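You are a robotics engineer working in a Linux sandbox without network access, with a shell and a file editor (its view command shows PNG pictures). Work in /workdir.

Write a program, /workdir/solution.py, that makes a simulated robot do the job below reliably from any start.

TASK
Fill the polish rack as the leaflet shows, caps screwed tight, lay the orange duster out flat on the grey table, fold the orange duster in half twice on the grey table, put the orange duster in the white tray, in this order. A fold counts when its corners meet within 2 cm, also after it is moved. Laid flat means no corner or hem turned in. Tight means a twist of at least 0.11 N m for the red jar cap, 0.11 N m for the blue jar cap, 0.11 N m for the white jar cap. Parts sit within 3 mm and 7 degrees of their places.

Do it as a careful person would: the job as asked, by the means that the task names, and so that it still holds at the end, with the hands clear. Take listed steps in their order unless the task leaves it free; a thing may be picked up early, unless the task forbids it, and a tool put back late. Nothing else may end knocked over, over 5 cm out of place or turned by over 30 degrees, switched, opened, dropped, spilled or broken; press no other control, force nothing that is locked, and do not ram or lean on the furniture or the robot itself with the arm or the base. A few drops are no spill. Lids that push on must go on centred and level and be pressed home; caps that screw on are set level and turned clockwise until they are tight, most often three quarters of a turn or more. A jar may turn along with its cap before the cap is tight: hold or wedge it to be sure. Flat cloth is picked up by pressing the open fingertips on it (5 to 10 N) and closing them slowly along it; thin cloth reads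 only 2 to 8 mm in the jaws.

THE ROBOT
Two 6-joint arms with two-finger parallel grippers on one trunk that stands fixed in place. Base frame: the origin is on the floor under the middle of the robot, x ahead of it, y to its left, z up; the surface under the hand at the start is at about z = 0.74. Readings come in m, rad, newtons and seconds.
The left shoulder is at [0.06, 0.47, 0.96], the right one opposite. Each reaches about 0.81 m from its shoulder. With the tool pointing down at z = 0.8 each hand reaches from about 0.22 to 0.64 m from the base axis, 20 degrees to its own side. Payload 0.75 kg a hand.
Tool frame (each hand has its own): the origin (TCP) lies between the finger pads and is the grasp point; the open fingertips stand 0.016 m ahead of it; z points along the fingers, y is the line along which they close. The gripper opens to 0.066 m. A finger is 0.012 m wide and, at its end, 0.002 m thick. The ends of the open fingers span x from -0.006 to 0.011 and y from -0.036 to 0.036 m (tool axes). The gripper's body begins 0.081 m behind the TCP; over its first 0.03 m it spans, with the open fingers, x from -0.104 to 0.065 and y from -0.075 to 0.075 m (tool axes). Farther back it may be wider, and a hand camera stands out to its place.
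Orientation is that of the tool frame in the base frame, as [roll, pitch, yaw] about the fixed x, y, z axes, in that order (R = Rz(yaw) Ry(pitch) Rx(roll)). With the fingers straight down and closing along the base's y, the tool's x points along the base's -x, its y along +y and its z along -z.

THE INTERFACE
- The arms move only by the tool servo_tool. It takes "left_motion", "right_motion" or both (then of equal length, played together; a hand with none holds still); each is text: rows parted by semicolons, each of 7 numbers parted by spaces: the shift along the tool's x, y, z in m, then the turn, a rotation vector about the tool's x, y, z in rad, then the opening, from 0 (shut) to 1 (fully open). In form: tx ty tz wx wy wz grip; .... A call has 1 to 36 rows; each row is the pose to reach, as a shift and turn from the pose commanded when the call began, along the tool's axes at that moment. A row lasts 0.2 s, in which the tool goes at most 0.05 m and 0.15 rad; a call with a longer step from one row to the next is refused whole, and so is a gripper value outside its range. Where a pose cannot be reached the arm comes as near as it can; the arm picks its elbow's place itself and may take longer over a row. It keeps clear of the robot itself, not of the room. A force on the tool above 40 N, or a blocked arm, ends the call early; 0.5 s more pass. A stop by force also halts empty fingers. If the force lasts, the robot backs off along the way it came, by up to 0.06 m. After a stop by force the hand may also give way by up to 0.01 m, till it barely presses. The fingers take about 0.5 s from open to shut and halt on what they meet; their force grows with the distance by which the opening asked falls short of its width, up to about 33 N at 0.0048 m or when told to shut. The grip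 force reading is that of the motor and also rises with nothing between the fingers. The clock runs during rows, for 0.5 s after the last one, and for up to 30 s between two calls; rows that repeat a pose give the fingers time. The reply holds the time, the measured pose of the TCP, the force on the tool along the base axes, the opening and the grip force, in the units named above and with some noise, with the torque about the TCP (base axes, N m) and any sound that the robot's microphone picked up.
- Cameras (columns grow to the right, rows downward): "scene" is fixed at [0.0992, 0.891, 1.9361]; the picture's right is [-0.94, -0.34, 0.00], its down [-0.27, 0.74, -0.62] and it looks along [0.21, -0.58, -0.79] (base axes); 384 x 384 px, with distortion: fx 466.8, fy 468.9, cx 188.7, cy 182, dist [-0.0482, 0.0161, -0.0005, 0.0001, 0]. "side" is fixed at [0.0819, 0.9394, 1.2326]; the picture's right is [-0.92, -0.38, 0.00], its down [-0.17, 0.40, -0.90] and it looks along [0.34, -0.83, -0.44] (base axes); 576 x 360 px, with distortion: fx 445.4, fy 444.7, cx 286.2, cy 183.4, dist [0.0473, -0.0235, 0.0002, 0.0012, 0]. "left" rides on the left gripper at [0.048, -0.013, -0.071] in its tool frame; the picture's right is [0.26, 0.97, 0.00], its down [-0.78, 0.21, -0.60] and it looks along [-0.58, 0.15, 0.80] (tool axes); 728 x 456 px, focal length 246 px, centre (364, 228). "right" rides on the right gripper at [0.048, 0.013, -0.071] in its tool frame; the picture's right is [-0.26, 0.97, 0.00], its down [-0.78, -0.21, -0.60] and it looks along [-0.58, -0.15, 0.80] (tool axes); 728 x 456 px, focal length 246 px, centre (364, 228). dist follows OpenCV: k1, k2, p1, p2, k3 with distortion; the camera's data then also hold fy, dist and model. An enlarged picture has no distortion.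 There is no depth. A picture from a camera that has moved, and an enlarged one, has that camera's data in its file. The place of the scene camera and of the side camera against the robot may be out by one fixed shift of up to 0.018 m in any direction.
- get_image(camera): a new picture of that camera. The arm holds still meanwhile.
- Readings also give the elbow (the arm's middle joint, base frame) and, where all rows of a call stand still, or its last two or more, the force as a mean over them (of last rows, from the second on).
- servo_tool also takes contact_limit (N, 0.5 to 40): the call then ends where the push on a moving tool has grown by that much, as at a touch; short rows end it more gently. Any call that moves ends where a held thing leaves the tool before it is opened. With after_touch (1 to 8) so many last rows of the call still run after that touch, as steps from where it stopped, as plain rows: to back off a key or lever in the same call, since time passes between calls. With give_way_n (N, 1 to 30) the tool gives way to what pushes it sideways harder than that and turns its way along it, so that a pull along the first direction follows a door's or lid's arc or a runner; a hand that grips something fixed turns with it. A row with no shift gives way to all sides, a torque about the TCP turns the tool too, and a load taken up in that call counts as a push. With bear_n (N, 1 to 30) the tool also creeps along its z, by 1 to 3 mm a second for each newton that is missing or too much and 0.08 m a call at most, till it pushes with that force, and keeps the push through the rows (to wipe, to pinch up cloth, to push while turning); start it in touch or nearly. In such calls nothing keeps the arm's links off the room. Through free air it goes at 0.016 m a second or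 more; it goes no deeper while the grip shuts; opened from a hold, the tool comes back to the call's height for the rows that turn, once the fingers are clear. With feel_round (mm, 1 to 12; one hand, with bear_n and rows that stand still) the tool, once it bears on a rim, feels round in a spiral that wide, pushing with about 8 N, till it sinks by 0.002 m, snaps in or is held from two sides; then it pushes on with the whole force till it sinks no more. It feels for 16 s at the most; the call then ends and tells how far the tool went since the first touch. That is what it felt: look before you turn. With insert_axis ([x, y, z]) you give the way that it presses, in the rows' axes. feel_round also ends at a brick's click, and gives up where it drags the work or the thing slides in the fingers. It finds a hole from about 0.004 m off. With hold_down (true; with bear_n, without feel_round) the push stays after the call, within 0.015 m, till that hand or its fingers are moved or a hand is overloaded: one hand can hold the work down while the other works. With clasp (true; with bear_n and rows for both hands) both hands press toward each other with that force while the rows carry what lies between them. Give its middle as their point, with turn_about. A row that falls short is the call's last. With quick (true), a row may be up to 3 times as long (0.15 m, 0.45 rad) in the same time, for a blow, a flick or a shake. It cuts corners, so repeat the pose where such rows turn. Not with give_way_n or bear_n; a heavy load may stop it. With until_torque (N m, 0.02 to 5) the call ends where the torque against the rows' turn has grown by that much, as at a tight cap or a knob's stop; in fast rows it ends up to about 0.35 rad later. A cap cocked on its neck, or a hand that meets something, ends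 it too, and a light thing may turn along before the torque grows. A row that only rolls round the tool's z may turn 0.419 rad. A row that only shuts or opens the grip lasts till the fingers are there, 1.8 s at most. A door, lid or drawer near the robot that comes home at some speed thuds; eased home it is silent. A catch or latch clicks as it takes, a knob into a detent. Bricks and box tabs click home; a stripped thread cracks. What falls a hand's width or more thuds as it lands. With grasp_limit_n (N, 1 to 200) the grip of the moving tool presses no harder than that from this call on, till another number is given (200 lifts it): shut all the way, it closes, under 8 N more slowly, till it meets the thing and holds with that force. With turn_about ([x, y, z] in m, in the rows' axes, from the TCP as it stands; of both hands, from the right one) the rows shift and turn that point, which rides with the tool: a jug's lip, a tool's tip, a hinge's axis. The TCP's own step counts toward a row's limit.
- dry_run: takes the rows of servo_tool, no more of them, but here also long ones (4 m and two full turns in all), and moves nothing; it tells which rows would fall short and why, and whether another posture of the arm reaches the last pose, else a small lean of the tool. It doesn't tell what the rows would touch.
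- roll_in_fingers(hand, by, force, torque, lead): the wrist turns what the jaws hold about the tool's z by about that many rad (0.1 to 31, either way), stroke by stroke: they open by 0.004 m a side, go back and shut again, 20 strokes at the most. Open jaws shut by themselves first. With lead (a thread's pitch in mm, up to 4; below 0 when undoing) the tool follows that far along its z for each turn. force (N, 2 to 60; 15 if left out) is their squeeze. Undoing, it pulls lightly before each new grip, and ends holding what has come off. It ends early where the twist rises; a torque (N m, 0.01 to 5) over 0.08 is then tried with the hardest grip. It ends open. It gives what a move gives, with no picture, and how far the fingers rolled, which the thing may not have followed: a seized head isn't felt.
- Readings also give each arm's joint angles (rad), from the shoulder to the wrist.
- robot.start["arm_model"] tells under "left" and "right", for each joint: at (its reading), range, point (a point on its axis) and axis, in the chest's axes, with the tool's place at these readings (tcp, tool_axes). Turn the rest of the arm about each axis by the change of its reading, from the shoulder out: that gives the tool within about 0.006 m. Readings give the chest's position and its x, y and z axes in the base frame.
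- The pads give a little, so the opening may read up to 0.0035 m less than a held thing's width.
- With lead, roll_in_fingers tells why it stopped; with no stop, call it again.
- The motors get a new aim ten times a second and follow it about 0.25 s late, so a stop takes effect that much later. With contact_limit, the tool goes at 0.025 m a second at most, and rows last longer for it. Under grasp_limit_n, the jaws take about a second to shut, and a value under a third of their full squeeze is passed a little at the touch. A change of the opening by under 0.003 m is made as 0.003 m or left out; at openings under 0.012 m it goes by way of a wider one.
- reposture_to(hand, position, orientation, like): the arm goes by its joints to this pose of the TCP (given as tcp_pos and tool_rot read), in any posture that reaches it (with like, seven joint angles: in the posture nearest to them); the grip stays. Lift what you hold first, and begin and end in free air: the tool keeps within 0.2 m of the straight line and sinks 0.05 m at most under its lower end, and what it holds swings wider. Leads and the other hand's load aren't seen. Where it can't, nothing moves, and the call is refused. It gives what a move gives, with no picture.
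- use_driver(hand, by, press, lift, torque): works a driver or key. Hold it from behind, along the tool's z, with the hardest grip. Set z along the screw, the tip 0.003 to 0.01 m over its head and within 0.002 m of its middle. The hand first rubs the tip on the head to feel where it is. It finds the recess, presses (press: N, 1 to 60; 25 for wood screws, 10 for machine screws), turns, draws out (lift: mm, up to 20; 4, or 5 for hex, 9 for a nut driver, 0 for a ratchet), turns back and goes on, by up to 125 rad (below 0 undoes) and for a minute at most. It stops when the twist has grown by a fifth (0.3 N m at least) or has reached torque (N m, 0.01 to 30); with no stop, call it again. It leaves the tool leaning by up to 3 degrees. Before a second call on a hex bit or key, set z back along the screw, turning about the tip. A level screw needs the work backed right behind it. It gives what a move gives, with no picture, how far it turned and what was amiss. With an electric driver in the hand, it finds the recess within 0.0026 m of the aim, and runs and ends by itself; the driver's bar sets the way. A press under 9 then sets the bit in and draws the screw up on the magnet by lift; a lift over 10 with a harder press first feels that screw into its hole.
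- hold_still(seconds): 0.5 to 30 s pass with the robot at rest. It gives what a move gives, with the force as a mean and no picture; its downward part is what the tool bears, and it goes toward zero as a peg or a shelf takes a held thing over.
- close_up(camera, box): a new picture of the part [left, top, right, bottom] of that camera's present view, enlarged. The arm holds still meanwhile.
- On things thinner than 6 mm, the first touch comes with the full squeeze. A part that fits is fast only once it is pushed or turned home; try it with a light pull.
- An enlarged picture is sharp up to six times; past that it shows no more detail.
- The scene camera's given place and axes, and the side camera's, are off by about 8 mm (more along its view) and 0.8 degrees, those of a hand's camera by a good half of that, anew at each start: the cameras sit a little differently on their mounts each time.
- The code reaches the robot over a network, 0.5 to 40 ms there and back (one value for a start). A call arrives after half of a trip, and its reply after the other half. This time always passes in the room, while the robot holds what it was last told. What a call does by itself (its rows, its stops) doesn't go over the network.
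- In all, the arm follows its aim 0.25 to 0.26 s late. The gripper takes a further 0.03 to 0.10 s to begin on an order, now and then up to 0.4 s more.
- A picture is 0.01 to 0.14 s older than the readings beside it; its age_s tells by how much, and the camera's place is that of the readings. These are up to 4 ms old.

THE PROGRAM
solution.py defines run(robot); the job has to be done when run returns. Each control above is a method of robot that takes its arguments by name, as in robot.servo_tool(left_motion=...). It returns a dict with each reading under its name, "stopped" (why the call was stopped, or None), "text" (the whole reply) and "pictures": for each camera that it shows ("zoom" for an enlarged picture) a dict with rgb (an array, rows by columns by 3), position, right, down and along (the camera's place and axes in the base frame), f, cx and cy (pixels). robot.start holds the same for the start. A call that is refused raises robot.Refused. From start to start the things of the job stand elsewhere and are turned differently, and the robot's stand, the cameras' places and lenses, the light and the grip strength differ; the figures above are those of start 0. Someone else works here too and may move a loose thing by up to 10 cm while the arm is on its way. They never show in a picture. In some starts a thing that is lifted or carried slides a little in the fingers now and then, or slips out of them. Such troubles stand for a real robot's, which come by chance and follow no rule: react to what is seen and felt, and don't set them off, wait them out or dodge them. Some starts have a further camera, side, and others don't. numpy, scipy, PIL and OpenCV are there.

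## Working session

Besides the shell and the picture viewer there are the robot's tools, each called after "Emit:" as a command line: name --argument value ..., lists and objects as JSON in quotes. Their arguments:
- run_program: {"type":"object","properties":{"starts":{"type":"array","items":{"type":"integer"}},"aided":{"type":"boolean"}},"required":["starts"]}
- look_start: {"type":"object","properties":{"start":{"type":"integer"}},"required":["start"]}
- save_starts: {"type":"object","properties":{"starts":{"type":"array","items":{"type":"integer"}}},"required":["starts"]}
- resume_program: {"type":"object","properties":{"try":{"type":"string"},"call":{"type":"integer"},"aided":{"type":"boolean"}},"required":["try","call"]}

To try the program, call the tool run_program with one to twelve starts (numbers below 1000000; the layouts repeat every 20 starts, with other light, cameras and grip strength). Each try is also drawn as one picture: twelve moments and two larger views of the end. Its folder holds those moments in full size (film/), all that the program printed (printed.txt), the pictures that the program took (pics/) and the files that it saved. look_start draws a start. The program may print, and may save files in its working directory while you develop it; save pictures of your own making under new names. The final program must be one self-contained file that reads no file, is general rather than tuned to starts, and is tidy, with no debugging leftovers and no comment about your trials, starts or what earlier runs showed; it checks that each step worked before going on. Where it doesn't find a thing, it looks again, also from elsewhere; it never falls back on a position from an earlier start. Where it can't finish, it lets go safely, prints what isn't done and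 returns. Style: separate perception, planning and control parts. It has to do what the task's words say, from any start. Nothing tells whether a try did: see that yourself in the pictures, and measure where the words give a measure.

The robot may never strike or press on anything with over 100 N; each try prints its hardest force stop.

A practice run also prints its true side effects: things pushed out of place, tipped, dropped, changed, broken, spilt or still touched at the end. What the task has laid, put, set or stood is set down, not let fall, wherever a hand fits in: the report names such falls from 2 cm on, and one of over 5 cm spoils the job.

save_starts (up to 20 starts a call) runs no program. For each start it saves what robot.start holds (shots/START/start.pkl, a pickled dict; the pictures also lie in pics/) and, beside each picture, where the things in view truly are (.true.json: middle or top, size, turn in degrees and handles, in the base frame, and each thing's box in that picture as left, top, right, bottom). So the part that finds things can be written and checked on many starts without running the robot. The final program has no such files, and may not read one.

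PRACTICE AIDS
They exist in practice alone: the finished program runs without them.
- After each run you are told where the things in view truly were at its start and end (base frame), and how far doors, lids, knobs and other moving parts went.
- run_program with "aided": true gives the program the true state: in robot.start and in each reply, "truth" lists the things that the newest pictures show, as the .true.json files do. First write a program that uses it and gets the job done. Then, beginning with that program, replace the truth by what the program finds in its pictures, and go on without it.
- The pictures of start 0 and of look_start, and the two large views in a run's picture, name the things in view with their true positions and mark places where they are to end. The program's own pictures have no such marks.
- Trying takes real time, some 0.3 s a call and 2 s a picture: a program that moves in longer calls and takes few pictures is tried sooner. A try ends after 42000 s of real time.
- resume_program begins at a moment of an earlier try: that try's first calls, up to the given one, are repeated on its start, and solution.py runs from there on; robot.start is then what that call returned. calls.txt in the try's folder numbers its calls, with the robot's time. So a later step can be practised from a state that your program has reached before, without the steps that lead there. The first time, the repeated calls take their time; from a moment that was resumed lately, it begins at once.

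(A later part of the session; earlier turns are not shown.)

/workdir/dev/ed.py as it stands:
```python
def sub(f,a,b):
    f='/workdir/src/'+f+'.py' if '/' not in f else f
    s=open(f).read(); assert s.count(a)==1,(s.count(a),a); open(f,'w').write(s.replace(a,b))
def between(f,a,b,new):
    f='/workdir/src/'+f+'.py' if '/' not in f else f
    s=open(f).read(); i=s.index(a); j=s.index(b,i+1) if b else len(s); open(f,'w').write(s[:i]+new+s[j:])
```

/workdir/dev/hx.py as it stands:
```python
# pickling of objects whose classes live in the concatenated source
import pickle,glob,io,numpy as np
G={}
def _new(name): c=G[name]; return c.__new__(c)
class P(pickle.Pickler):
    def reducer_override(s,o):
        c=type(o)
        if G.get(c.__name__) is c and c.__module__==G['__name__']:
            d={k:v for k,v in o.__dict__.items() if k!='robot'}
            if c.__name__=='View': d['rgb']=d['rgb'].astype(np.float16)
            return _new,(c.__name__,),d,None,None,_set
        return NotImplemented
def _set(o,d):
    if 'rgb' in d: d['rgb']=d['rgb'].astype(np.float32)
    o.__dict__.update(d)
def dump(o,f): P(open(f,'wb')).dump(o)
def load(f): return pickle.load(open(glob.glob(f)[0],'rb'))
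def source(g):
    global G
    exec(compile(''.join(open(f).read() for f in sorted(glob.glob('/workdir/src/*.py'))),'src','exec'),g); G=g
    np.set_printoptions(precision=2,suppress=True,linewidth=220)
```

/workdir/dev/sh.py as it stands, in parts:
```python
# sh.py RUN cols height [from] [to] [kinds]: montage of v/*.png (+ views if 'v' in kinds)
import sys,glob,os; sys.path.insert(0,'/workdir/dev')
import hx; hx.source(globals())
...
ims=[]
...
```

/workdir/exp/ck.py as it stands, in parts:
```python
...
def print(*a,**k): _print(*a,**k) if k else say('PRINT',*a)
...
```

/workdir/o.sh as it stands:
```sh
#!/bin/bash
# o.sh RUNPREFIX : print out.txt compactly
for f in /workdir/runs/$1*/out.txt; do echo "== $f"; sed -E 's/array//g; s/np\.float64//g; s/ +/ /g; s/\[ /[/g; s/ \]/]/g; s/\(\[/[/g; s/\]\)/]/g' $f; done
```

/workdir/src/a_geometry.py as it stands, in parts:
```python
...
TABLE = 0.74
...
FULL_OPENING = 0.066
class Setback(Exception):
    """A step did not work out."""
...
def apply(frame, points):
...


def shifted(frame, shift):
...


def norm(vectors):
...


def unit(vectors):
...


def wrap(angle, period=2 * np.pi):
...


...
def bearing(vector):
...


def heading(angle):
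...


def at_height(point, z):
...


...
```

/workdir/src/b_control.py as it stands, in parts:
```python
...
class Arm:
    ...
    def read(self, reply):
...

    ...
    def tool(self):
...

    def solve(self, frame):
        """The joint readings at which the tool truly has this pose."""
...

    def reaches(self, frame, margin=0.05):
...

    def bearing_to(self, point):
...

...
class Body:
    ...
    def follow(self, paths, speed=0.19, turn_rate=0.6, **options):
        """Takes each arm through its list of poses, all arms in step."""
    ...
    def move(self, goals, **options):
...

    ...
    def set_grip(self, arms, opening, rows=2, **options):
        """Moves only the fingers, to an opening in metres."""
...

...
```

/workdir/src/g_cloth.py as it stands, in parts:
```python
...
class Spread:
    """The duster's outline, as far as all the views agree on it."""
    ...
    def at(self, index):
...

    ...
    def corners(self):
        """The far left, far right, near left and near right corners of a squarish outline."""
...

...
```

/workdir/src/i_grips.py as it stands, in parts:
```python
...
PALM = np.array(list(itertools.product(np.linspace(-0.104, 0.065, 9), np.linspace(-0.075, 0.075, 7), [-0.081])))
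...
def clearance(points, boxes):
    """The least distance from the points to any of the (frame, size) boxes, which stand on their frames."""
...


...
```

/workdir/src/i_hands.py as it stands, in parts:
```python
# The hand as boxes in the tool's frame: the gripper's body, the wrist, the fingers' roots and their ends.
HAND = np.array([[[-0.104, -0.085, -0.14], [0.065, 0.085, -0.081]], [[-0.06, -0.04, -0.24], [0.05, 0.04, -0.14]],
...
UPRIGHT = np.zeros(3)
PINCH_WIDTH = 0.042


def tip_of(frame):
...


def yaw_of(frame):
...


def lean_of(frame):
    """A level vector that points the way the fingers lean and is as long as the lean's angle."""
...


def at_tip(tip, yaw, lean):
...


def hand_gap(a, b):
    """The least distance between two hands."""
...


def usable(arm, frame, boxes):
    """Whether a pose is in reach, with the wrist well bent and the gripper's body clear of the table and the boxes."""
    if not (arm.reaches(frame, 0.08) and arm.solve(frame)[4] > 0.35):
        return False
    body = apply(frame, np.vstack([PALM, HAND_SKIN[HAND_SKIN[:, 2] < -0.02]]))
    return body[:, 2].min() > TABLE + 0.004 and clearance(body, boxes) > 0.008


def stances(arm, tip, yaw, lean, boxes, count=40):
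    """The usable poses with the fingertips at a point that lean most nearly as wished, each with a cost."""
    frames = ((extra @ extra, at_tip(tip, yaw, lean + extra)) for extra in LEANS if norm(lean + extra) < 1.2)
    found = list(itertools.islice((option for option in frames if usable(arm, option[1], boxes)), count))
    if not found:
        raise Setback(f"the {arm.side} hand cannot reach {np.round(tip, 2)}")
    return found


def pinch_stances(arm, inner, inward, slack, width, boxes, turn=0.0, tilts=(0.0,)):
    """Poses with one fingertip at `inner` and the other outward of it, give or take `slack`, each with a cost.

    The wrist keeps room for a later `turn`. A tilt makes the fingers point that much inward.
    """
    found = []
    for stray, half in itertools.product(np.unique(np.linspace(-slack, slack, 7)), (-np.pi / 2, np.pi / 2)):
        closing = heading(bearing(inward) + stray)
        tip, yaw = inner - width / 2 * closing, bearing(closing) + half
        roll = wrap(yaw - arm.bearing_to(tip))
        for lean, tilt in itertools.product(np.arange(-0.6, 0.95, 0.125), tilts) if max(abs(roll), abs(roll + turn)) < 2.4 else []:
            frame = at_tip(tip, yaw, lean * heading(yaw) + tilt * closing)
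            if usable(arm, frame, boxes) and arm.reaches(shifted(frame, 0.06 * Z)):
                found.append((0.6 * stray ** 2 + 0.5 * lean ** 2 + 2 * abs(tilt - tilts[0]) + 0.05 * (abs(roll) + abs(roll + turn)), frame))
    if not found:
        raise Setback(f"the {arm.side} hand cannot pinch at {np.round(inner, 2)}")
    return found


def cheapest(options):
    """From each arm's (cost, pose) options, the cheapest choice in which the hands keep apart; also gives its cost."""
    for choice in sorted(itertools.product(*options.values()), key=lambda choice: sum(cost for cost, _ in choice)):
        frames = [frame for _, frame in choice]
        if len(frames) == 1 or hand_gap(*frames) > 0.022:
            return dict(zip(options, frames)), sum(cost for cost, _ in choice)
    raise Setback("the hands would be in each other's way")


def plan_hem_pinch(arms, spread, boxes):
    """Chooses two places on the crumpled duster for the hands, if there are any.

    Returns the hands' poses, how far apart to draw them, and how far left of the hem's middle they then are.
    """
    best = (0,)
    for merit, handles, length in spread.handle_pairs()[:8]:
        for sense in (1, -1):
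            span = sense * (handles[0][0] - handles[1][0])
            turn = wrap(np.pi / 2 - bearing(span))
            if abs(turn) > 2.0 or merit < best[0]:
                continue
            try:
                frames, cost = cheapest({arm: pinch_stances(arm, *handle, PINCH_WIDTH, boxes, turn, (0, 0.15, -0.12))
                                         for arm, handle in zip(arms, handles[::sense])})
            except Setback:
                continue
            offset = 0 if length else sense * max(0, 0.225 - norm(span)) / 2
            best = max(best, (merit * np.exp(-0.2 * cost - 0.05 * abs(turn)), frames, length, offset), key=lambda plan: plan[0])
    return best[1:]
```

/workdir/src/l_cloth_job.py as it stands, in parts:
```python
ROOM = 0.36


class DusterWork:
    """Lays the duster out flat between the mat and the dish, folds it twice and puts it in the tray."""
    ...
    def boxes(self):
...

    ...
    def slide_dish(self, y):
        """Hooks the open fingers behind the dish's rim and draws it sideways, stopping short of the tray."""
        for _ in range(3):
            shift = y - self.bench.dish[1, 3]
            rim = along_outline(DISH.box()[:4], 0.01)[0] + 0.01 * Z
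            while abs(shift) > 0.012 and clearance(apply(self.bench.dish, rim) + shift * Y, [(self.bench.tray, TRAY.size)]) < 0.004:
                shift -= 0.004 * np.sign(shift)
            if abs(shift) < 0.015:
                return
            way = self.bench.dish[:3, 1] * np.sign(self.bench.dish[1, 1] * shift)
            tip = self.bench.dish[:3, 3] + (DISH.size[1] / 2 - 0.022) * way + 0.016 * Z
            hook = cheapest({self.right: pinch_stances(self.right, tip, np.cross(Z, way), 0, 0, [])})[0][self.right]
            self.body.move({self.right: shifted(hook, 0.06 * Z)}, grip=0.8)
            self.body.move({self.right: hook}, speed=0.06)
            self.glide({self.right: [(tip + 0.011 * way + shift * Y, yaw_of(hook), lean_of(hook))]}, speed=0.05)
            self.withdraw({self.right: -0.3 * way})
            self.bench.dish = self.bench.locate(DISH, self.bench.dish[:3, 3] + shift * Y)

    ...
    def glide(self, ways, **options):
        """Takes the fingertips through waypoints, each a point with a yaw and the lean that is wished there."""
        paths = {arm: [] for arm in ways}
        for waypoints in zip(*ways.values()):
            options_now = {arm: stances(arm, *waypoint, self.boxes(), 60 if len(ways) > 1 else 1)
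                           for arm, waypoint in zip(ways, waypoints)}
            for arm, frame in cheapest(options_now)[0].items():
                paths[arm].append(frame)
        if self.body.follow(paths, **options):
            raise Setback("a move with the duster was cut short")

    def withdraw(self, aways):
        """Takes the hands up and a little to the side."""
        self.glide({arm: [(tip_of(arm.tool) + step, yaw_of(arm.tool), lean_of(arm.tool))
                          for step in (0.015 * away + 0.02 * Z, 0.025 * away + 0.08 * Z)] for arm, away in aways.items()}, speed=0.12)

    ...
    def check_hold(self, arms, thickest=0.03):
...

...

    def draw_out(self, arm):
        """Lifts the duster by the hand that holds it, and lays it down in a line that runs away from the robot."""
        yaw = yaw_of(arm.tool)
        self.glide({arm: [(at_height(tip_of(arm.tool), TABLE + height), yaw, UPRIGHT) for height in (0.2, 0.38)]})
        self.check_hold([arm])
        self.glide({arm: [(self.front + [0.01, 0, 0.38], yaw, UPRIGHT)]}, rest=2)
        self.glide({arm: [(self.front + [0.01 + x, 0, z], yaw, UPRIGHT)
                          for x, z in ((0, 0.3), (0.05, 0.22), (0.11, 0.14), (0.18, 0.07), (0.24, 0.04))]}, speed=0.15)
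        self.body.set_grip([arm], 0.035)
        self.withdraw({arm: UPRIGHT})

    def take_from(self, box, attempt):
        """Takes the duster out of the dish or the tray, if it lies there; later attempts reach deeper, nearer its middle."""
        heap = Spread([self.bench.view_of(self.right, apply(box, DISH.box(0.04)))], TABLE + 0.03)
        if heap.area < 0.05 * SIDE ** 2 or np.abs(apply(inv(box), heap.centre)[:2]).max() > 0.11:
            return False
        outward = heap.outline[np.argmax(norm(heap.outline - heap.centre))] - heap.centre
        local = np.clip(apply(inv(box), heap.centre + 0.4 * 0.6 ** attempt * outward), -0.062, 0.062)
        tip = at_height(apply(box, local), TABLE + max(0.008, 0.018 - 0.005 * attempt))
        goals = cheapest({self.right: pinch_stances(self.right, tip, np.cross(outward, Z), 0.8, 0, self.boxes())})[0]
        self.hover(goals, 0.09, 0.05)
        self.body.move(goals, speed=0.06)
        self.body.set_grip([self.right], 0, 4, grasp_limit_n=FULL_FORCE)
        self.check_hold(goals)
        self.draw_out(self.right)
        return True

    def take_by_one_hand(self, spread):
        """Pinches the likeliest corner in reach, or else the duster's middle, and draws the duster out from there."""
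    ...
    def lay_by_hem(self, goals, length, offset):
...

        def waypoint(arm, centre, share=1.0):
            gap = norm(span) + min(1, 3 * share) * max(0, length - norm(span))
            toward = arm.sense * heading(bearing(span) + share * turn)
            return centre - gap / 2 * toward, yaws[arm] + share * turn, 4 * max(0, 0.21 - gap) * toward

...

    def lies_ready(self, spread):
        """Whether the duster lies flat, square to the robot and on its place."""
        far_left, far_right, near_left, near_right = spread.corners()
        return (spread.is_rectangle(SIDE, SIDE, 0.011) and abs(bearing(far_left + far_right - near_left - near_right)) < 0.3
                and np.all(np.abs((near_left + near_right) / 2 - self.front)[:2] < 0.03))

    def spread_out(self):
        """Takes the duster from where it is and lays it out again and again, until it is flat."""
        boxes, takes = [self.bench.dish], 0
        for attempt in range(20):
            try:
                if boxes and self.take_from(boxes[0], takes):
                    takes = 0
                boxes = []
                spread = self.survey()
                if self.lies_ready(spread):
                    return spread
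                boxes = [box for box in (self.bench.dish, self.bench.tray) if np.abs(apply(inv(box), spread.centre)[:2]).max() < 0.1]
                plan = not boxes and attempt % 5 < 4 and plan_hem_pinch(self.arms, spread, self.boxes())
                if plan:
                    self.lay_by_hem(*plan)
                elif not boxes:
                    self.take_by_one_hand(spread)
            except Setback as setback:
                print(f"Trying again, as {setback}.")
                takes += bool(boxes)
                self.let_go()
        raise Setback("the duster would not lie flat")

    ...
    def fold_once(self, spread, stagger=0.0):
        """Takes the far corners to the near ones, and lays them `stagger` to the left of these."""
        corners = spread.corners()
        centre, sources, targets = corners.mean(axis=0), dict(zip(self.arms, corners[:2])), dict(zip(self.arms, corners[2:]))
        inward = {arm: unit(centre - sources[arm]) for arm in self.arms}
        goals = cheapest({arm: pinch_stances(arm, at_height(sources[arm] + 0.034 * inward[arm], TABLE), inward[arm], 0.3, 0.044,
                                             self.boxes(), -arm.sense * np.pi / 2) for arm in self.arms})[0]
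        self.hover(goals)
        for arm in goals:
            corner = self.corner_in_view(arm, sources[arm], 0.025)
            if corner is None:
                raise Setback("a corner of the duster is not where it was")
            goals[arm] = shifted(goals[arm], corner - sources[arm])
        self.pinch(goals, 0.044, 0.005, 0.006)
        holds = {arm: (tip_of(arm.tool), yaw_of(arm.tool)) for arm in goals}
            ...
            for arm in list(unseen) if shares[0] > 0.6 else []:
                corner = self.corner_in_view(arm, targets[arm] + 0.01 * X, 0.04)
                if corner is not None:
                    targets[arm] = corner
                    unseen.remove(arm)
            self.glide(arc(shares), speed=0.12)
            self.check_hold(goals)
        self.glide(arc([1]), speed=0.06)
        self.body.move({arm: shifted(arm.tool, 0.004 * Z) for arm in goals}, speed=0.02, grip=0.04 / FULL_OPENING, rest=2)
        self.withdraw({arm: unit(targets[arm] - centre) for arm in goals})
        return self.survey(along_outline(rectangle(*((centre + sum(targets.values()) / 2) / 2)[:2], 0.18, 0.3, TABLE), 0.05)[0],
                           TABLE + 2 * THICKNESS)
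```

View /workdir/view/m.png

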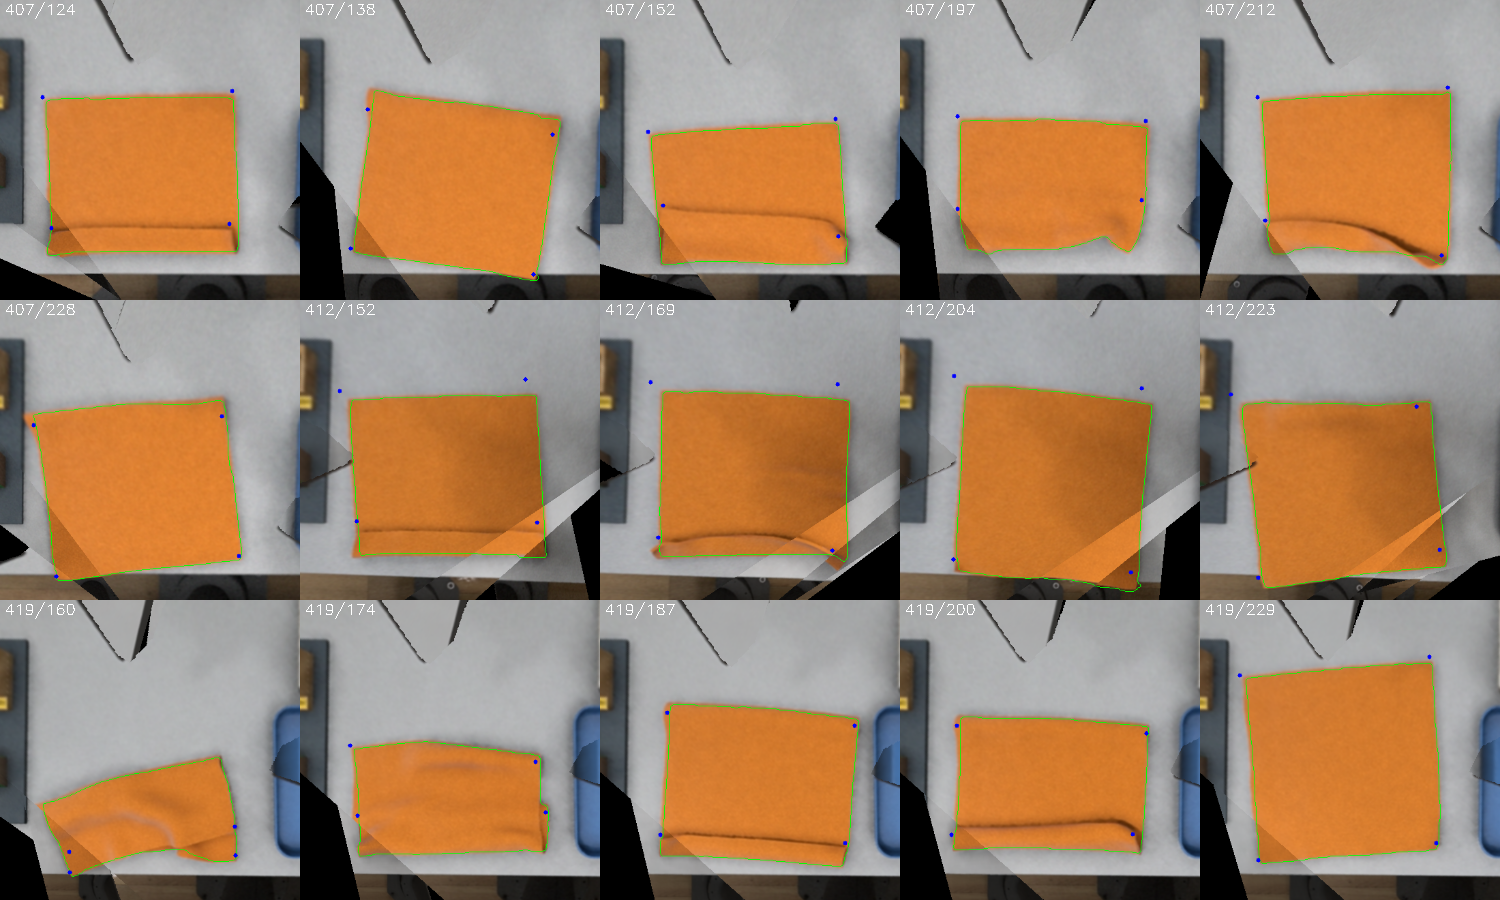

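```bash
cd /workdir && nproc; for s in 406 407 408 409 412 419; do echo $s $(ls runs/045_start$s/pics | grep -c side) $(grep -c survey runs/045_start$s/out.txt); done; ./o.sh 045_start408 | grep -v "plan_hem\|locate\|sight" | cut -c1-200 | tail -22; ./o.sh 045_start406 | grep locate; python dev/sh.py 045_start406 3 280 88 106 v
```

```text
2
406 2 18
407 2 20
408 2 5
409 2 14
412 2 10
419 2 11
[104 212s/280] hold [('l', [359.9, -7.7, 745.9], 5.1, [-1.7, 6. , 9.7]), ('r', [571.1, 10.5, 751.4], 3.9, [1.3, 1.7, 8.6])]
[105 214s/289] call servo_tool {} stopped in row 5 (left hand): the held thing left the tool; the commanded pose is now the measured one []
[105 214s/289] PRINT Trying again, as a move with the duster was cut short.
[112 227s/303] survey (2, 'area 0.38', 'unseen', 0, 'spans', [182, 194, 87, 170, 253, 190], 'truth', [[375, -6, 743], [343, -13, 756], [540, 5, 743], [459, 116, 746]], 'top', 0.786, 'open', 0.39))
[118 240s/320] hold [('l', [475.7, 100.5, 742.4], 3.2, [-0.3, -0.6, 7.8]), ('r', [368.5, -1.8, 745.7], 2.8, [-4.8, -12.6, 6.6])]
[119 246s/335] hold [('l', [597.2, 139.2, 1028.7], 3.0, [4. , -2.1, 3.9]), ('r', [594.5, -83. , 1021.1], 2.5, [-14.2, -9.5, -6.4])]
[128 269s/375] survey (2, 'area 0.56', 'unseen', 0, 'spans', [228, 94, 255, 210, 268, 278], 'truth', [[237, -23, 743], [278, -109, 748], [503, 29, 743], [296, 160, 743]], 'top', 0.778, 'open', 0.55))
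[133 278s/389] hold [('l', [501.8, 23. , 744.3], 2.8, [1.4, -2.4, 6.7]), ('r', [300.6, -86.3, 746.7], 2.5, [-0.9, -2.8, 14.8])]
[134 285s/408] hold [('l', [597.9, 142.8, 1030.9], 2.3, [1.4, -1.6, -1.4]), ('r', [595.2, -89.3, 1022.2], 2.3, [-11.8, -8. , -4.9])]
[144 310s/445] survey (3, 'area 1.03', 'unseen', 0, 'spans', [270, 270, 272, 264, 382, 379], 'truth', [[524, -118, 743], [249, -103, 743], [257, 158, 751], [528, 159, 750]], 'top', 0.751, 'open', 1.0)
[144 310s/445] checkpoint flat at call 144
[146 314s/448] corner_in_view ('left', [1.2, -1. , 0.])
[147 314s/449] corner_in_view ('right', [3.6, -0.3, 0.])
[151 329s/481] hold [('l', [527.7, 146.1, 742.2], 4.4, [-8.3, 3.1, 9.4]), ('r', [528.2, -89.7, 745.1], 3.7, [-6.3, -2.3, 8.4])]
[152 334s/497] hold [('l', [381.6, 149.6, 823.7], 3.9, [7.2, -9.4, -3.]), ('r', [379.2, -91.8, 823.1], 3.5, [7.1, 10.4, -2.7])]
[153 334s/497] corner_in_view ('left', [0.5, -2.8, 0.])
[154 334s/498] corner_in_view ('right', [4.1, -6.1, 0.])
[155 335s/502] hold [('l', [360.5, 150.3, 806.], 3.9, [7.4, -9.2, -3.3]), ('r', [357.9, -95.1, 809.], 3.7, [4.8, 10.6, -2.8])]
[156 337s/508] hold [('l', [314.5, 150.5, 769.], 3.0, [1.6, -6. , 4.]), ('r', [310. , -97.3, 768.6], 3.7, [0.8, 4. , 3.])]
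[164 352s/527] survey (2, 'area 0.50', 'unseen', 0, 'spans', [125, 126, 270, 272, 294, 303], 'truth', [[260, -100, 762], [255, -100, 743], [265, 164, 750], [272, 167, 755]], 'top', 0.762, 'open', 0.51
[164 352s/527] fold_once ('FOLD1 top-bottom L,R', [[7., 3., 5.], [5., 0., 19.]]
[164 352s/527] checkpoint f1 at call 164
[51 100s/98] locate ('dish', '[452.2 -211.8] y-2')
[76 149s/141] locate ('dish', '[450.9 -212.4] y-1')
[81 159s/149] locate ('tray', '[717.3 -349.8] y-13')
[89 176s/172] locate ('dish', '[450.6 -313.7] y-1')
3 1341 280
```

View /workdir/view/m.png

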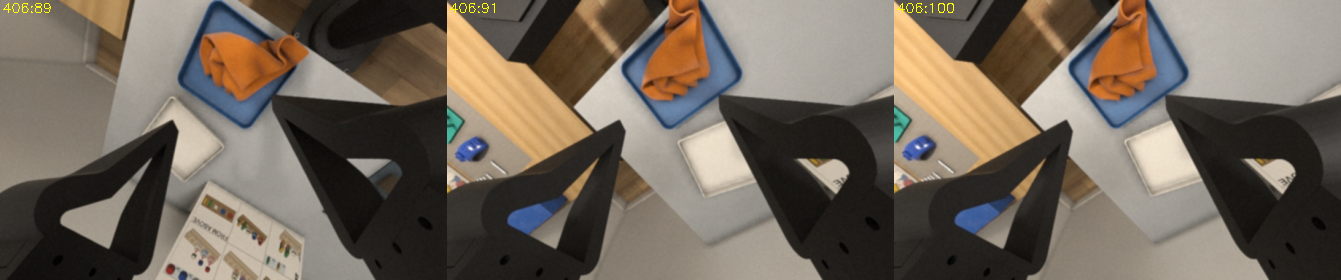

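```bash
cd /workdir && cat dev/hx.py; cat > /tmp/a.py <<'E'
import sys; sys.path.insert(0,'/workdir/dev')
import hx; hx.source(globals())
for s in (409,412,419):
    w=hx.load(f'/workdir/runs/045_start{s}/ck_flat.pkl')[0]
    C=w.sp.corners(); c=C.mean(0); print(s,np.round(C[:,:2],3).tolist(),np.round(w.front,3))
    for arm,src in zip(w.arms,C):
        inward=unit(c-src); inner=at_height(src+.034*inward,TABLE)
        for half in (-1,1):
            yaw=bearing(inward)+half*np.pi/2; tip=inner-.022*inward
            print(arm.side,'roll',round(wrap(yaw-arm.bearing_to(tip)),2),'dist',round(norm((tip-arm.shoulder)[:2]),3),[(round(l,2),int(arm.reaches(at_tip(tip,yaw,l*heading(yaw)),.08)),round(arm.solve(at_tip(tip,yaw,l*heading(yaw)))[4],2),int(usable(arm,at_tip(tip,yaw,l*heading(yaw)),w.boxes()))) for l in (0,.2,.4,.5,.6,.7,.8,.9)]) if abs(wrap(yaw-arm.bearing_to(tip)))<2 else 0
print(PALM.min(0),PALM.max(0),len(PALM))
E
python /tmp/a.py | sed 's/np.float64//g'; grep -n "PALM" -A3 src/i_grips.py | head -20
```

```text
# pickling of objects whose classes live in the concatenated source
import pickle,glob,io,numpy as np
G={}
def _new(name): c=G[name]; return c.__new__(c)
class P(pickle.Pickler):
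    def reducer_override(s,o):
        c=type(o)
        if G.get(c.__name__) is c and c.__module__==G['__name__']:
            d={k:v for k,v in o.__dict__.items() if k!='robot'}
            if c.__name__=='View': d['rgb']=d['rgb'].astype(np.float16)
            return _new,(c.__name__,),d,None,None,_set
        return NotImplemented
def _set(o,d):
    if 'rgb' in d: d['rgb']=d['rgb'].astype(np.float32)
    o.__dict__.update(d)
def dump(o,f): P(open(f,'wb')).dump(o)
def load(f): return pickle.load(open(glob.glob(f)[0],'rb'))
def source(g):
    global G
    exec(compile(''.join(open(f).read() for f in sorted(glob.glob('/workdir/src/*.py'))),'src','exec'),g); G=g
    np.set_printoptions(precision=2,suppress=True,linewidth=220)
409 [[0.609, 0.056], [0.572, -0.208], [0.341, 0.1], [0.305, -0.173]] [ 0.34 -0.02  0.74]
left roll -0.27 dist 0.684 [(0, 0, (1.57), 0), (0.2, 0, (1.38), 0), (0.4, 0, (1.09), 0), (0.5, 0, (0.8), 0), (0.6, 0, (0.61), 0), (0.7, 1, (0.45), 0), (0.8, 1, (0.33), 0), (0.9, 1, (0.29), 0)]
right roll 0.16 dist 0.574 [(0, 1, (1.21), 1), (0.2, 1, (0.84), 1), (0.4, 1, (0.5), 0), (0.5, 1, (0.34), 0), (0.6, 0, (0.19), 0), (0.7, 0, (0.15), 0), (0.8, 0, (0.27), 0), (0.9, 0, (0.42), 0)]
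412 [[0.538, 0.064], [0.548, -0.208], [0.27, 0.05], [0.278, -0.216]] [ 0.27 -0.09  0.74]
left roll -0.02 dist 0.627 [(0, 0, (1.56), 0), (0.2, 0, (1.08), 0), (0.4, 1, (0.66), 0), (0.5, 1, (0.48), 0), (0.6, 1, (0.3), 0), (0.7, 0, (0.12), 0), (0.8, 0, (0.05), 0), (0.9, 0, (0.22), 0)]
right roll 0.31 dist 0.55 [(0, 0, (1.33), 0), (0.2, 1, (0.94), 1), (0.4, 1, (0.61), 1), (0.5, 1, (0.47), 1), (0.6, 1, (0.36), 1), (0.7, 1, (0.31), 0), (0.8, 0, (0.35), 0), (0.9, 0, (0.45), 0)]
419 [[0.533, 0.277], [0.556, 0.007], [0.266, 0.256], [0.286, -0.002]] [0.28 0.12 0.74]
left roll -0.3 dist 0.507 [(0, 1, (0.97), 0), (0.2, 1, (0.66), 0), (0.4, 1, (0.37), 0), (0.5, 1, (0.25), 0), (0.6, 0, (0.21), 0), (0.7, 0, (0.28), 0), (0.8, 0, (0.41), 0), (0.9, 0, (0.56), 0)]
right roll 0.07 dist 0.687 [(0, 0, (1.6), 0), (0.2, 0, (1.39), 0), (0.4, 0, (1.17), 0), (0.5, 0, (0.89), 0), (0.6, 0, (0.64), 0), (0.7, 1, (0.44), 0), (0.8, 1, (0.26), 0), (0.9, 0, (0.13), 0)]
[-0.1  -0.07 -0.08] [ 0.07  0.07 -0.08] 63
2:PALM = np.array(list(itertools.product(np.linspace(-0.104, 0.065, 9), np.linspace(-0.075, 0.075, 7), [-0.081])))
3-
4-
5-def hand_points(opening):
--
11:    return np.vstack([fingers, PALM])
12-
13-
14-def clearance(points, boxes):
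```

```bash
cd /workdir && python - <<'E'
import cv2,numpy as np,glob
fs=sorted(glob.glob('runs/028_start7/v/????.png'))+sorted(glob.glob('runs/024_start7/v/????.png'))
print(len(fs))
a=cv2.imread('start0/pics/000_side.png'); b=cv2.imread('start0/pics/000_scene.png')
a=cv2.resize(a,None,fx=1.5,fy=1.5,interpolation=cv2.INTER_CUBIC); b=cv2.resize(b,(540,540),interpolation=cv2.INTER_CUBIC)
g=lambda im:(255*(im/255.)**.5).astype(np.uint8)
top=np.hstack([g(a),g(b)]); bot=np.hstack([cv2.resize(g(cv2.imread(f)),(468,292)) for f in (fs[0],fs[1],fs[-3])])
cv2.imwrite('view/m.png',np.vstack([top,bot]))
E
```

```text
14
```

View /workdir/view/m.png

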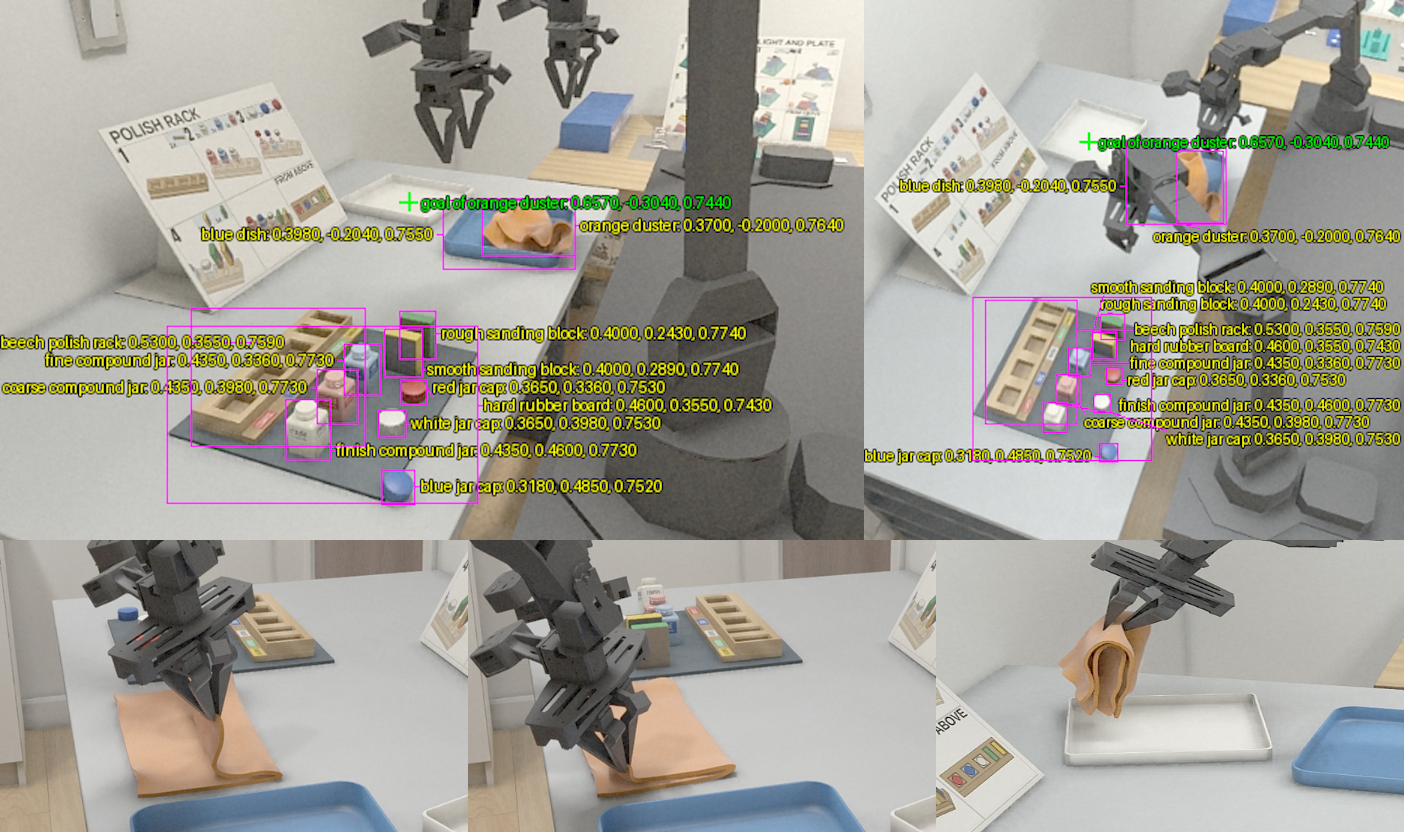

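```bash
cd /workdir && ./o.sh 045_start419 | grep "^\[96 " | grep plan | cut -c1-330; ./o.sh 045_start407 | grep "^\[167 " | grep plan | cut -c1-330; grep -n "^ *10[01]\b\|^ *99\b" runs/045_start419/calls.txt | cut -c1-200; grep -i -m6 "clear of\|itself\|short" runs/045_start419/printed.txt | cut -c1-300; cat > /tmp/a.py <<'E'
import sys; sys.path.insert(0,'/workdir/dev')
import hx; hx.source(globals())
for s,n in ((419,96),(407,167)):
    V,C,w=hx.load(f'/workdir/runs/045_start{s}/v/{n:04d}s.spr'); sp=Spread(V); fr,_,_=plan_hem_pinch(w.arms,sp,w.boxes())
    print(hand_gap(*fr.values()),[ (np.round(a.solve(T),2),np.round(apply(T,-.2*Z),3)) for a,T in fr.items()])
E
python /tmp/a.py; sed -n 1,30p src/i_grips.py
```

```text
[96 178s/209] plan_hem_pinch [(353, 204, 0.17), (242, 208, 0.61), (226, 106, 0.79)], [([345, 198], 'yaw -52 lean 1 to -52'), ([243, 115], 'yaw 41 lean 44 to 41')], [140.1, 0.])
[167 399s/630] plan_hem_pinch [(597, -39, 0.71), (433, 36, 0.97), (363, -7, 0.83)], [([451, 34], 'yaw 6 lean 52 to 6'), ([586, -44], 'yaw 63 lean 37 to 63')], [220., 0.])
99:99 184.9 s servo_tool
100:100 185.6 s servo_tool
101:101 187.4 s servo_tool
0.034820332582007785 [(array([ 0.76,  0.53,  1.94, -0.02,  0.64, -0.16]), array([0.34, 0.2 , 0.96])), (array([ 1.38,  0.89,  1.43, -1.19,  0.51,  1.69]), array([0.13, 0.02, 0.89]))]
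0.033061091969614806 [(array([ 1.11,  0.98,  1.33, -1.24,  0.88,  2.07]), array([0.28, 0.02, 0.87])), (array([ 0.59,  1.09,  0.93,  0.56,  0.57, -0.84]), array([ 0.53, -0.16,  0.91]))]
PAD = np.array([0.002, 0.0, FINGERTIP])
PALM = np.array(list(itertools.product(np.linspace(-0.104, 0.065, 9), np.linspace(-0.075, 0.075, 7), [-0.081])))


def hand_points(opening):
    """Points all over the fingers and the underside of the gripper's body."""
    depths = np.r_[FINGERTIP, np.arange(0.012, -0.06, -0.006)]
    halves, thicknesses = (np.interp(-depths, -FINGER[:, 0], FINGER[:, k]) for k in (1, 2))
    fingers = [[PAD[0] + x * half, side * (opening / 2 + y * thick), z] for z, half, thick in zip(depths, halves, thicknesses)
               for x in (-1, 0, 1) for y in (0, 0.5, 1) for side in (-1, 1)]
    return np.vstack([fingers, PALM])


def clearance(points, boxes):
    """The least distance from the points to any of the (frame, size) boxes, which stand on their frames."""
    gaps = [norm(np.maximum(np.abs(apply(inv(frame), points) - size[2] / 2 * Z) - np.divide(size, 2), 0)).min(initial=1.0)
            for frame, size in boxes]
    return min(gaps, default=1.0)


@dataclass
class Grip:
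    """A way to hold a part: the tool's pose in the part's frame, the width held and the jaws' opening beforehand."""
    tool: np.ndarray
    width: float
    opening: float


def grips_on(form):
    """The ways to take a part by its sides, each with a cost."""
```

```bash
cd /workdir && python - <<'E'
exec(open('dev/ed.py').read())
f='src/i_hands.py'
between(f,'# The hand as boxes','LEANS =','''# The hand as boxes in the tool's frame: the rail, the camera, the bracket, the wrist, the fingers' roots and their ends.
HAND = np.array([[[-40, -78, -125], [40, 78, -81]], [[30, -30, -110], [66, 30, -65]], [[-112, -35, -180], [-30, 35, -95]],
                 [[-45, -45, -260], [45, 45, -125]], [[-16, -55, -81], [16, 55, -30]], [[-8, -35, -30], [8, 35, 16]]]) / 1000
HAND_SKIN = np.array([low + (high - low) * [a, b, c] for low, high in HAND for a in np.linspace(0, 1, 4)
                      for b in np.linspace(0, 1, 4) for c in (0, 0.5, 1) if {0, 1} & {a, b}])
''')
between(f,'def usable(','def stances(','''def usable(arm, frame, boxes):
    """Whether a pose is in reach, with the wrist well bent and the hand clear of the trunk, the table and the boxes."""
    if not (arm.reaches(frame, 0.08) and arm.solve(frame)[4] > 0.3):
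        return False
    body = apply(frame, HAND_SKIN[HAND_SKIN[:, 2] < -0.02])
    return body[:, 2].min() > TABLE + 0.004 and norm(body[:, :2]).min() > TRUNK and clearance(body, boxes) > 0.008


''')
sub(f,'PINCH_WIDTH = 0.042\n','PINCH_WIDTH = 0.042\nTRUNK = 0.14\n')
sub(f,'hand_gap(*frames) > 0.022','hand_gap(*frames) > 0.04')
sub(f,'np.arange(-0.6, 0.95, 0.125)','np.arange(-0.6, 0.95, 0.1)')
sub(f,'''    found = []
    for stray, half in itertools.product(np.unique(np.linspace(-slack, slack, 7)), (-np.pi / 2, np.pi / 2)):
        closing = heading(bearing(inward) + stray)
        tip, yaw = inner - width / 2 * closing, bearing(closing) + half
        roll = wrap(yaw - arm.bearing_to(tip))
''','''    found = []
    for stray, half in itertools.product(np.unique(np.linspace(-slack, slack, 7)), (-np.pi / 2, np.pi / 2)):
        closing = heading(bearing(inward) + stray)
        tip, yaw = inner - width / 2 * closing, bearing(closing) + half
        roll = wrap(yaw - arm.bearing_to(tip))
        if clearance([inner, inner - width * closing], boxes) < 0.014:
            continue
''')
sub(f,'if abs(turn) > 2.0 or','if abs(turn) > 1.8 or')
sub(f,'def cheapest(','''def within_reach(arm, point):
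    """The point, or else the nearest one that the arm can hold its fingertips at."""
    outward = (point - arm.shoulder) * [1, 1, 0]
    return point - unit(outward) * max(0, norm(outward) - np.interp(point[2], [TABLE + 0.05, TABLE + 0.2, TABLE + 0.4], [0.66, 0.71, 0.69]))


def cheapest(''')
f='src/l_cloth_job.py'
between(f,'        if self.body.follow(paths, **options):','    def withdraw(','''        for _ in range(3):
            stopped = self.body.follow(paths, **options)
            if not stopped:
                return
            if "left the tool" not in stopped:
                break
            self.check_hold(ways)
            passed = np.argmin([norm(frame[:3, 3] - arm.tool[:3, 3]) for frame in paths[arm]])
            paths = {arm: frames[passed:] for arm, frames in paths.items()}
        raise Setback("a move with the duster was cut short")

''')
between(f,'    def draw_out(','    def take_from(','''    def draw_out(self, arm):
        """Lifts the duster by the hand that holds it, and lays it down in a line that runs away from the robot."""
        yaw = yaw_of(arm.tool)

        def over(x, z):
            return within_reach(arm, self.front + [x, arm.sense * (0.08 - 0.55 * x), z]), yaw, UPRIGHT

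        self.glide({arm: [(at_height(tip_of(arm.tool), TABLE + height), yaw, UPRIGHT) for height in (0.2, 0.38)]})
        self.check_hold([arm])
        self.glide({arm: [over(0.03, 0.38)]}, rest=2)
        self.glide({arm: [over(*step) for step in ((0.05, 0.3), (0.1, 0.22), (0.15, 0.14), (0.21, 0.07), (0.26, 0.035))]}, speed=0.15)
        self.body.set_grip([arm], 0.035)
        self.withdraw({arm: UPRIGHT})

''')
sub(f,'TABLE + max(0.008, 0.018 - 0.005 * attempt))','TABLE + max(0.005, 0.011 - 0.003 * attempt))')
sub(f,'np.cross(outward, Z), 0.8, 0, self.boxes())})[0]','np.cross(outward, Z), 0.8, 0, self.boxes()[:1])})[0]')
sub(f,'''        self.body.move(goals, speed=0.06)
        self.body.set_grip([self.right], 0, 4''','''        self.body.move(goals, speed=0.06, pressing=True)
        self.body.set_grip([self.right], 0, 4''')
between(f,'        def waypoint(arm, centre, share=1.0):','    def lies_ready(','''        bow, slant = self.style
        twists = {arm: wrap(np.pi / 2 - yaws[arm] - turn, np.pi) + arm.sense * bow for arm in goals}

        def waypoint(arm, centre, share=1.0, landing=0.0):
            gap = norm(span) + min(1, 3 * share) * max(0, length - norm(span))
            toward = arm.sense * heading(bearing(span) + share * turn)
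            lean = (0.35 * share + 4 * max(0, 0.21 - gap)) * toward
            return (centre - gap / 2 * toward, yaws[arm] + share * turn + (share + landing) / 2 * twists[arm],
                    lean + landing * (slant * heading(arm.sense * bow) - 0.35 * toward))

        end = self.front + [0.02, offset, 0]
        run = min(within_reach(arm, waypoint(arm, end + [0.3, 0, height])[0])[0] for arm in goals) - end[0]
        top = end + [run, 0, height]
        lift = [(middle + (top - middle) * [share ** 2, share ** 2, np.sin(share * np.pi / 2)], share) for share in np.arange(1, 8) / 7]
        self.glide({arm: [waypoint(arm, *step) for step in lift] for arm in goals}, speed=0.15, rest=3)
        self.check_hold(goals)
        draw = [(end + [x * run / 0.3, 0, z], 1, min(1, 1.15 - 4 * x)) for x, z in DRAW]
        self.glide({arm: [waypoint(arm, *step) for step in draw] for arm in goals}, speed=0.12)
        self.open_on_table({arm: -heading(arm.sense * bow) for arm in goals})

    def open_on_table(self, aways):
        """Opens the hands that have laid a hem down, and draws them back over it."""
        self.body.move({arm: shifted(arm.tool, 0.004 * Z) for arm in aways}, speed=0.02, grip=0.035 / FULL_OPENING, rest=2)
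        self.withdraw(aways)

''')
sub(f,'ROOM = 0.36\n','''ROOM = 0.36
# The hands' way when they lay the duster down, as distance to go and height: its lower hem is dragged out first.
DRAW = [(0.275, 0.235), (0.235, 0.215), (0.19, 0.19), (0.15, 0.15), (0.11, 0.11), (0.075, 0.075), (0.04, 0.04), (0.0, 0.016)]
''')
sub(f,'''        self.body.move({arm: shifted(arm.tool, 0.004 * Z) for arm in goals}, speed=0.02, grip=0.04 / FULL_OPENING, rest=2)
        self.withdraw({arm: unit(targets[arm] - centre) for arm in goals})
''','''        self.open_on_table({arm: unit(targets[arm] - centre) for arm in goals})
''')
sub(f,'''inward[arm], 0.3, 0.044,
                                             self.boxes(), -arm.sense * np.pi / 2)''','''inward[arm], 0.35, 0.044,
                                             self.boxes(), -arm.sense * np.pi / 2, (0, 0.12, -0.1))''')
sub(f,'''        boxes, takes = [self.bench.dish], 0
''','''        boxes, takes, failed = [self.bench.dish], 0, False
''')
sub(f,'''                plan = not boxes and attempt % 5 < 4 and plan_hem_pinch(self.arms, spread, self.boxes())
''','''                plan = not boxes and not failed and plan_hem_pinch(self.arms, spread, self.boxes())
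''')
sub(f,'''                    self.take_by_one_hand(spread)
            except''','''                    self.take_by_one_hand(spread)
                failed = False
            except''')
sub(f,'''                takes += bool(boxes)
''','''                takes, failed = takes + bool(boxes), not failed
''')
E
sed -n '/def lay_by_hem/,/def waypoint/p' src/l_cloth_job.py
cat > /tmp/a.py <<'E'
import sys,time; sys.path.insert(0,'/workdir/dev')
import hx; hx.source(globals())
for s in (409,412,419,408):
    w=hx.load(f'/workdir/runs/045_start{s}/ck_flat.pkl')[0]
    C=w.sp.corners(); c=C.mean(0); t=time.time()
    for arm,src in zip(w.arms,C):
        inward=unit(c-src)
        try: o=pinch_stances(arm,at_height(src+.034*inward,TABLE),inward,.35,.044,w.boxes(),-arm.sense*np.pi/2,(0,.12,-.1)); k,T=min(o,key=lambda x:x[0]); print(s,arm.side,len(o),round(k,2),round(norm(lean_of(T)),2),arm.solve(T))
        except Setback as e: print(s,e)
    print(time.time()-t)
a=w.left
for z in (.02,.05,.1,.2,.3,.38):
  for b in (-.6,-1.):
    r=[]
    for yaw in (-1.57,-2.1,0,1.):
        d=.78
        while True:
            try: stances(a,a.shoulder*[1,1,0]+d*heading(b)+(TABLE+z)*Z,yaw,UPRIGHT,[],1); break
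            except Setback: d-=.01
        r.append(round(d,2))
    print(z,b,r)
E
python /tmp/a.py
```

```text
    def lay_by_hem(self, goals, length, offset):
        """Lifts the duster by a hem in both hands, lets it hang out, and draws it onto the table toward the robot."""
        self.hover(goals)
        self.pinch(goals, PINCH_WIDTH, 0.005, 0.014)
        tips, yaws = {arm: tip_of(arm.tool) for arm in goals}, {arm: yaw_of(arm.tool) for arm in goals}
        span, middle = tips[self.left] - tips[self.right], sum(tips.values()) / 2
        turn, height = wrap(np.pi / 2 - bearing(span)), 0.29 if abs(offset) < 0.01 else 0.33

        bow, slant = self.style
        twists = {arm: wrap(np.pi / 2 - yaws[arm] - turn, np.pi) + arm.sense * bow for arm in goals}

        def waypoint(arm, centre, share=1.0, landing=0.0):
409 left 9 0.34 0.6 [ 0.68  1.05  1.   -0.08  0.5   0.18]
409 right 76 0.08 0.0 [ 0.48  1.02  0.93  0.01  1.21 -0.13]
0.13909196853637695
412 the left hand cannot pinch at [0.51 0.04 0.74]
412 right 135 0.08 0.1 [ 0.53  1.02  0.93 -0.03  1.12 -0.31]
0.15589046478271484
419 left 26 0.09 0.1 [ 0.43  0.89  1.21 -0.07  1.13 -0.38]
419 the right hand cannot pinch at [0.53 0.03 0.74]
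0.1267404556274414
408 left 44 0.08 0.0 [ 0.6   1.01  0.94  0.02  1.22 -0.25]
408 right 94 0.08 0.0 [ 0.68  1.08  0.82  0.    1.24 -0.04]
0.17315459251403809
0.02 -0.6 [0.71, 0.71, 0.71, 0.71]
0.02 -1.0 [0.72, 0.72, 0.72, 0.72]
0.05 -0.6 [0.73, 0.73, 0.73, 0.73]
0.05 -1.0 [0.73, 0.73, 0.73, 0.73]
0.1 -0.6 [0.76, 0.76, 0.76, 0.76]
0.1 -1.0 [0.76, 0.76, 0.76, 0.76]
0.2 -0.6 [0.78, 0.78, 0.78, 0.78]
0.2 -1.0 [0.78, 0.78, 0.78, 0.78]
0.3 -0.6 [0.77, 0.77, 0.77, 0.77]
0.3 -1.0 [0.77, 0.77, 0.77, 0.77]
0.38 -0.6 [0.74, 0.74, 0.74, 0.74]
0.38 -1.0 [0.74, 0.74, 0.74, 0.74]
```

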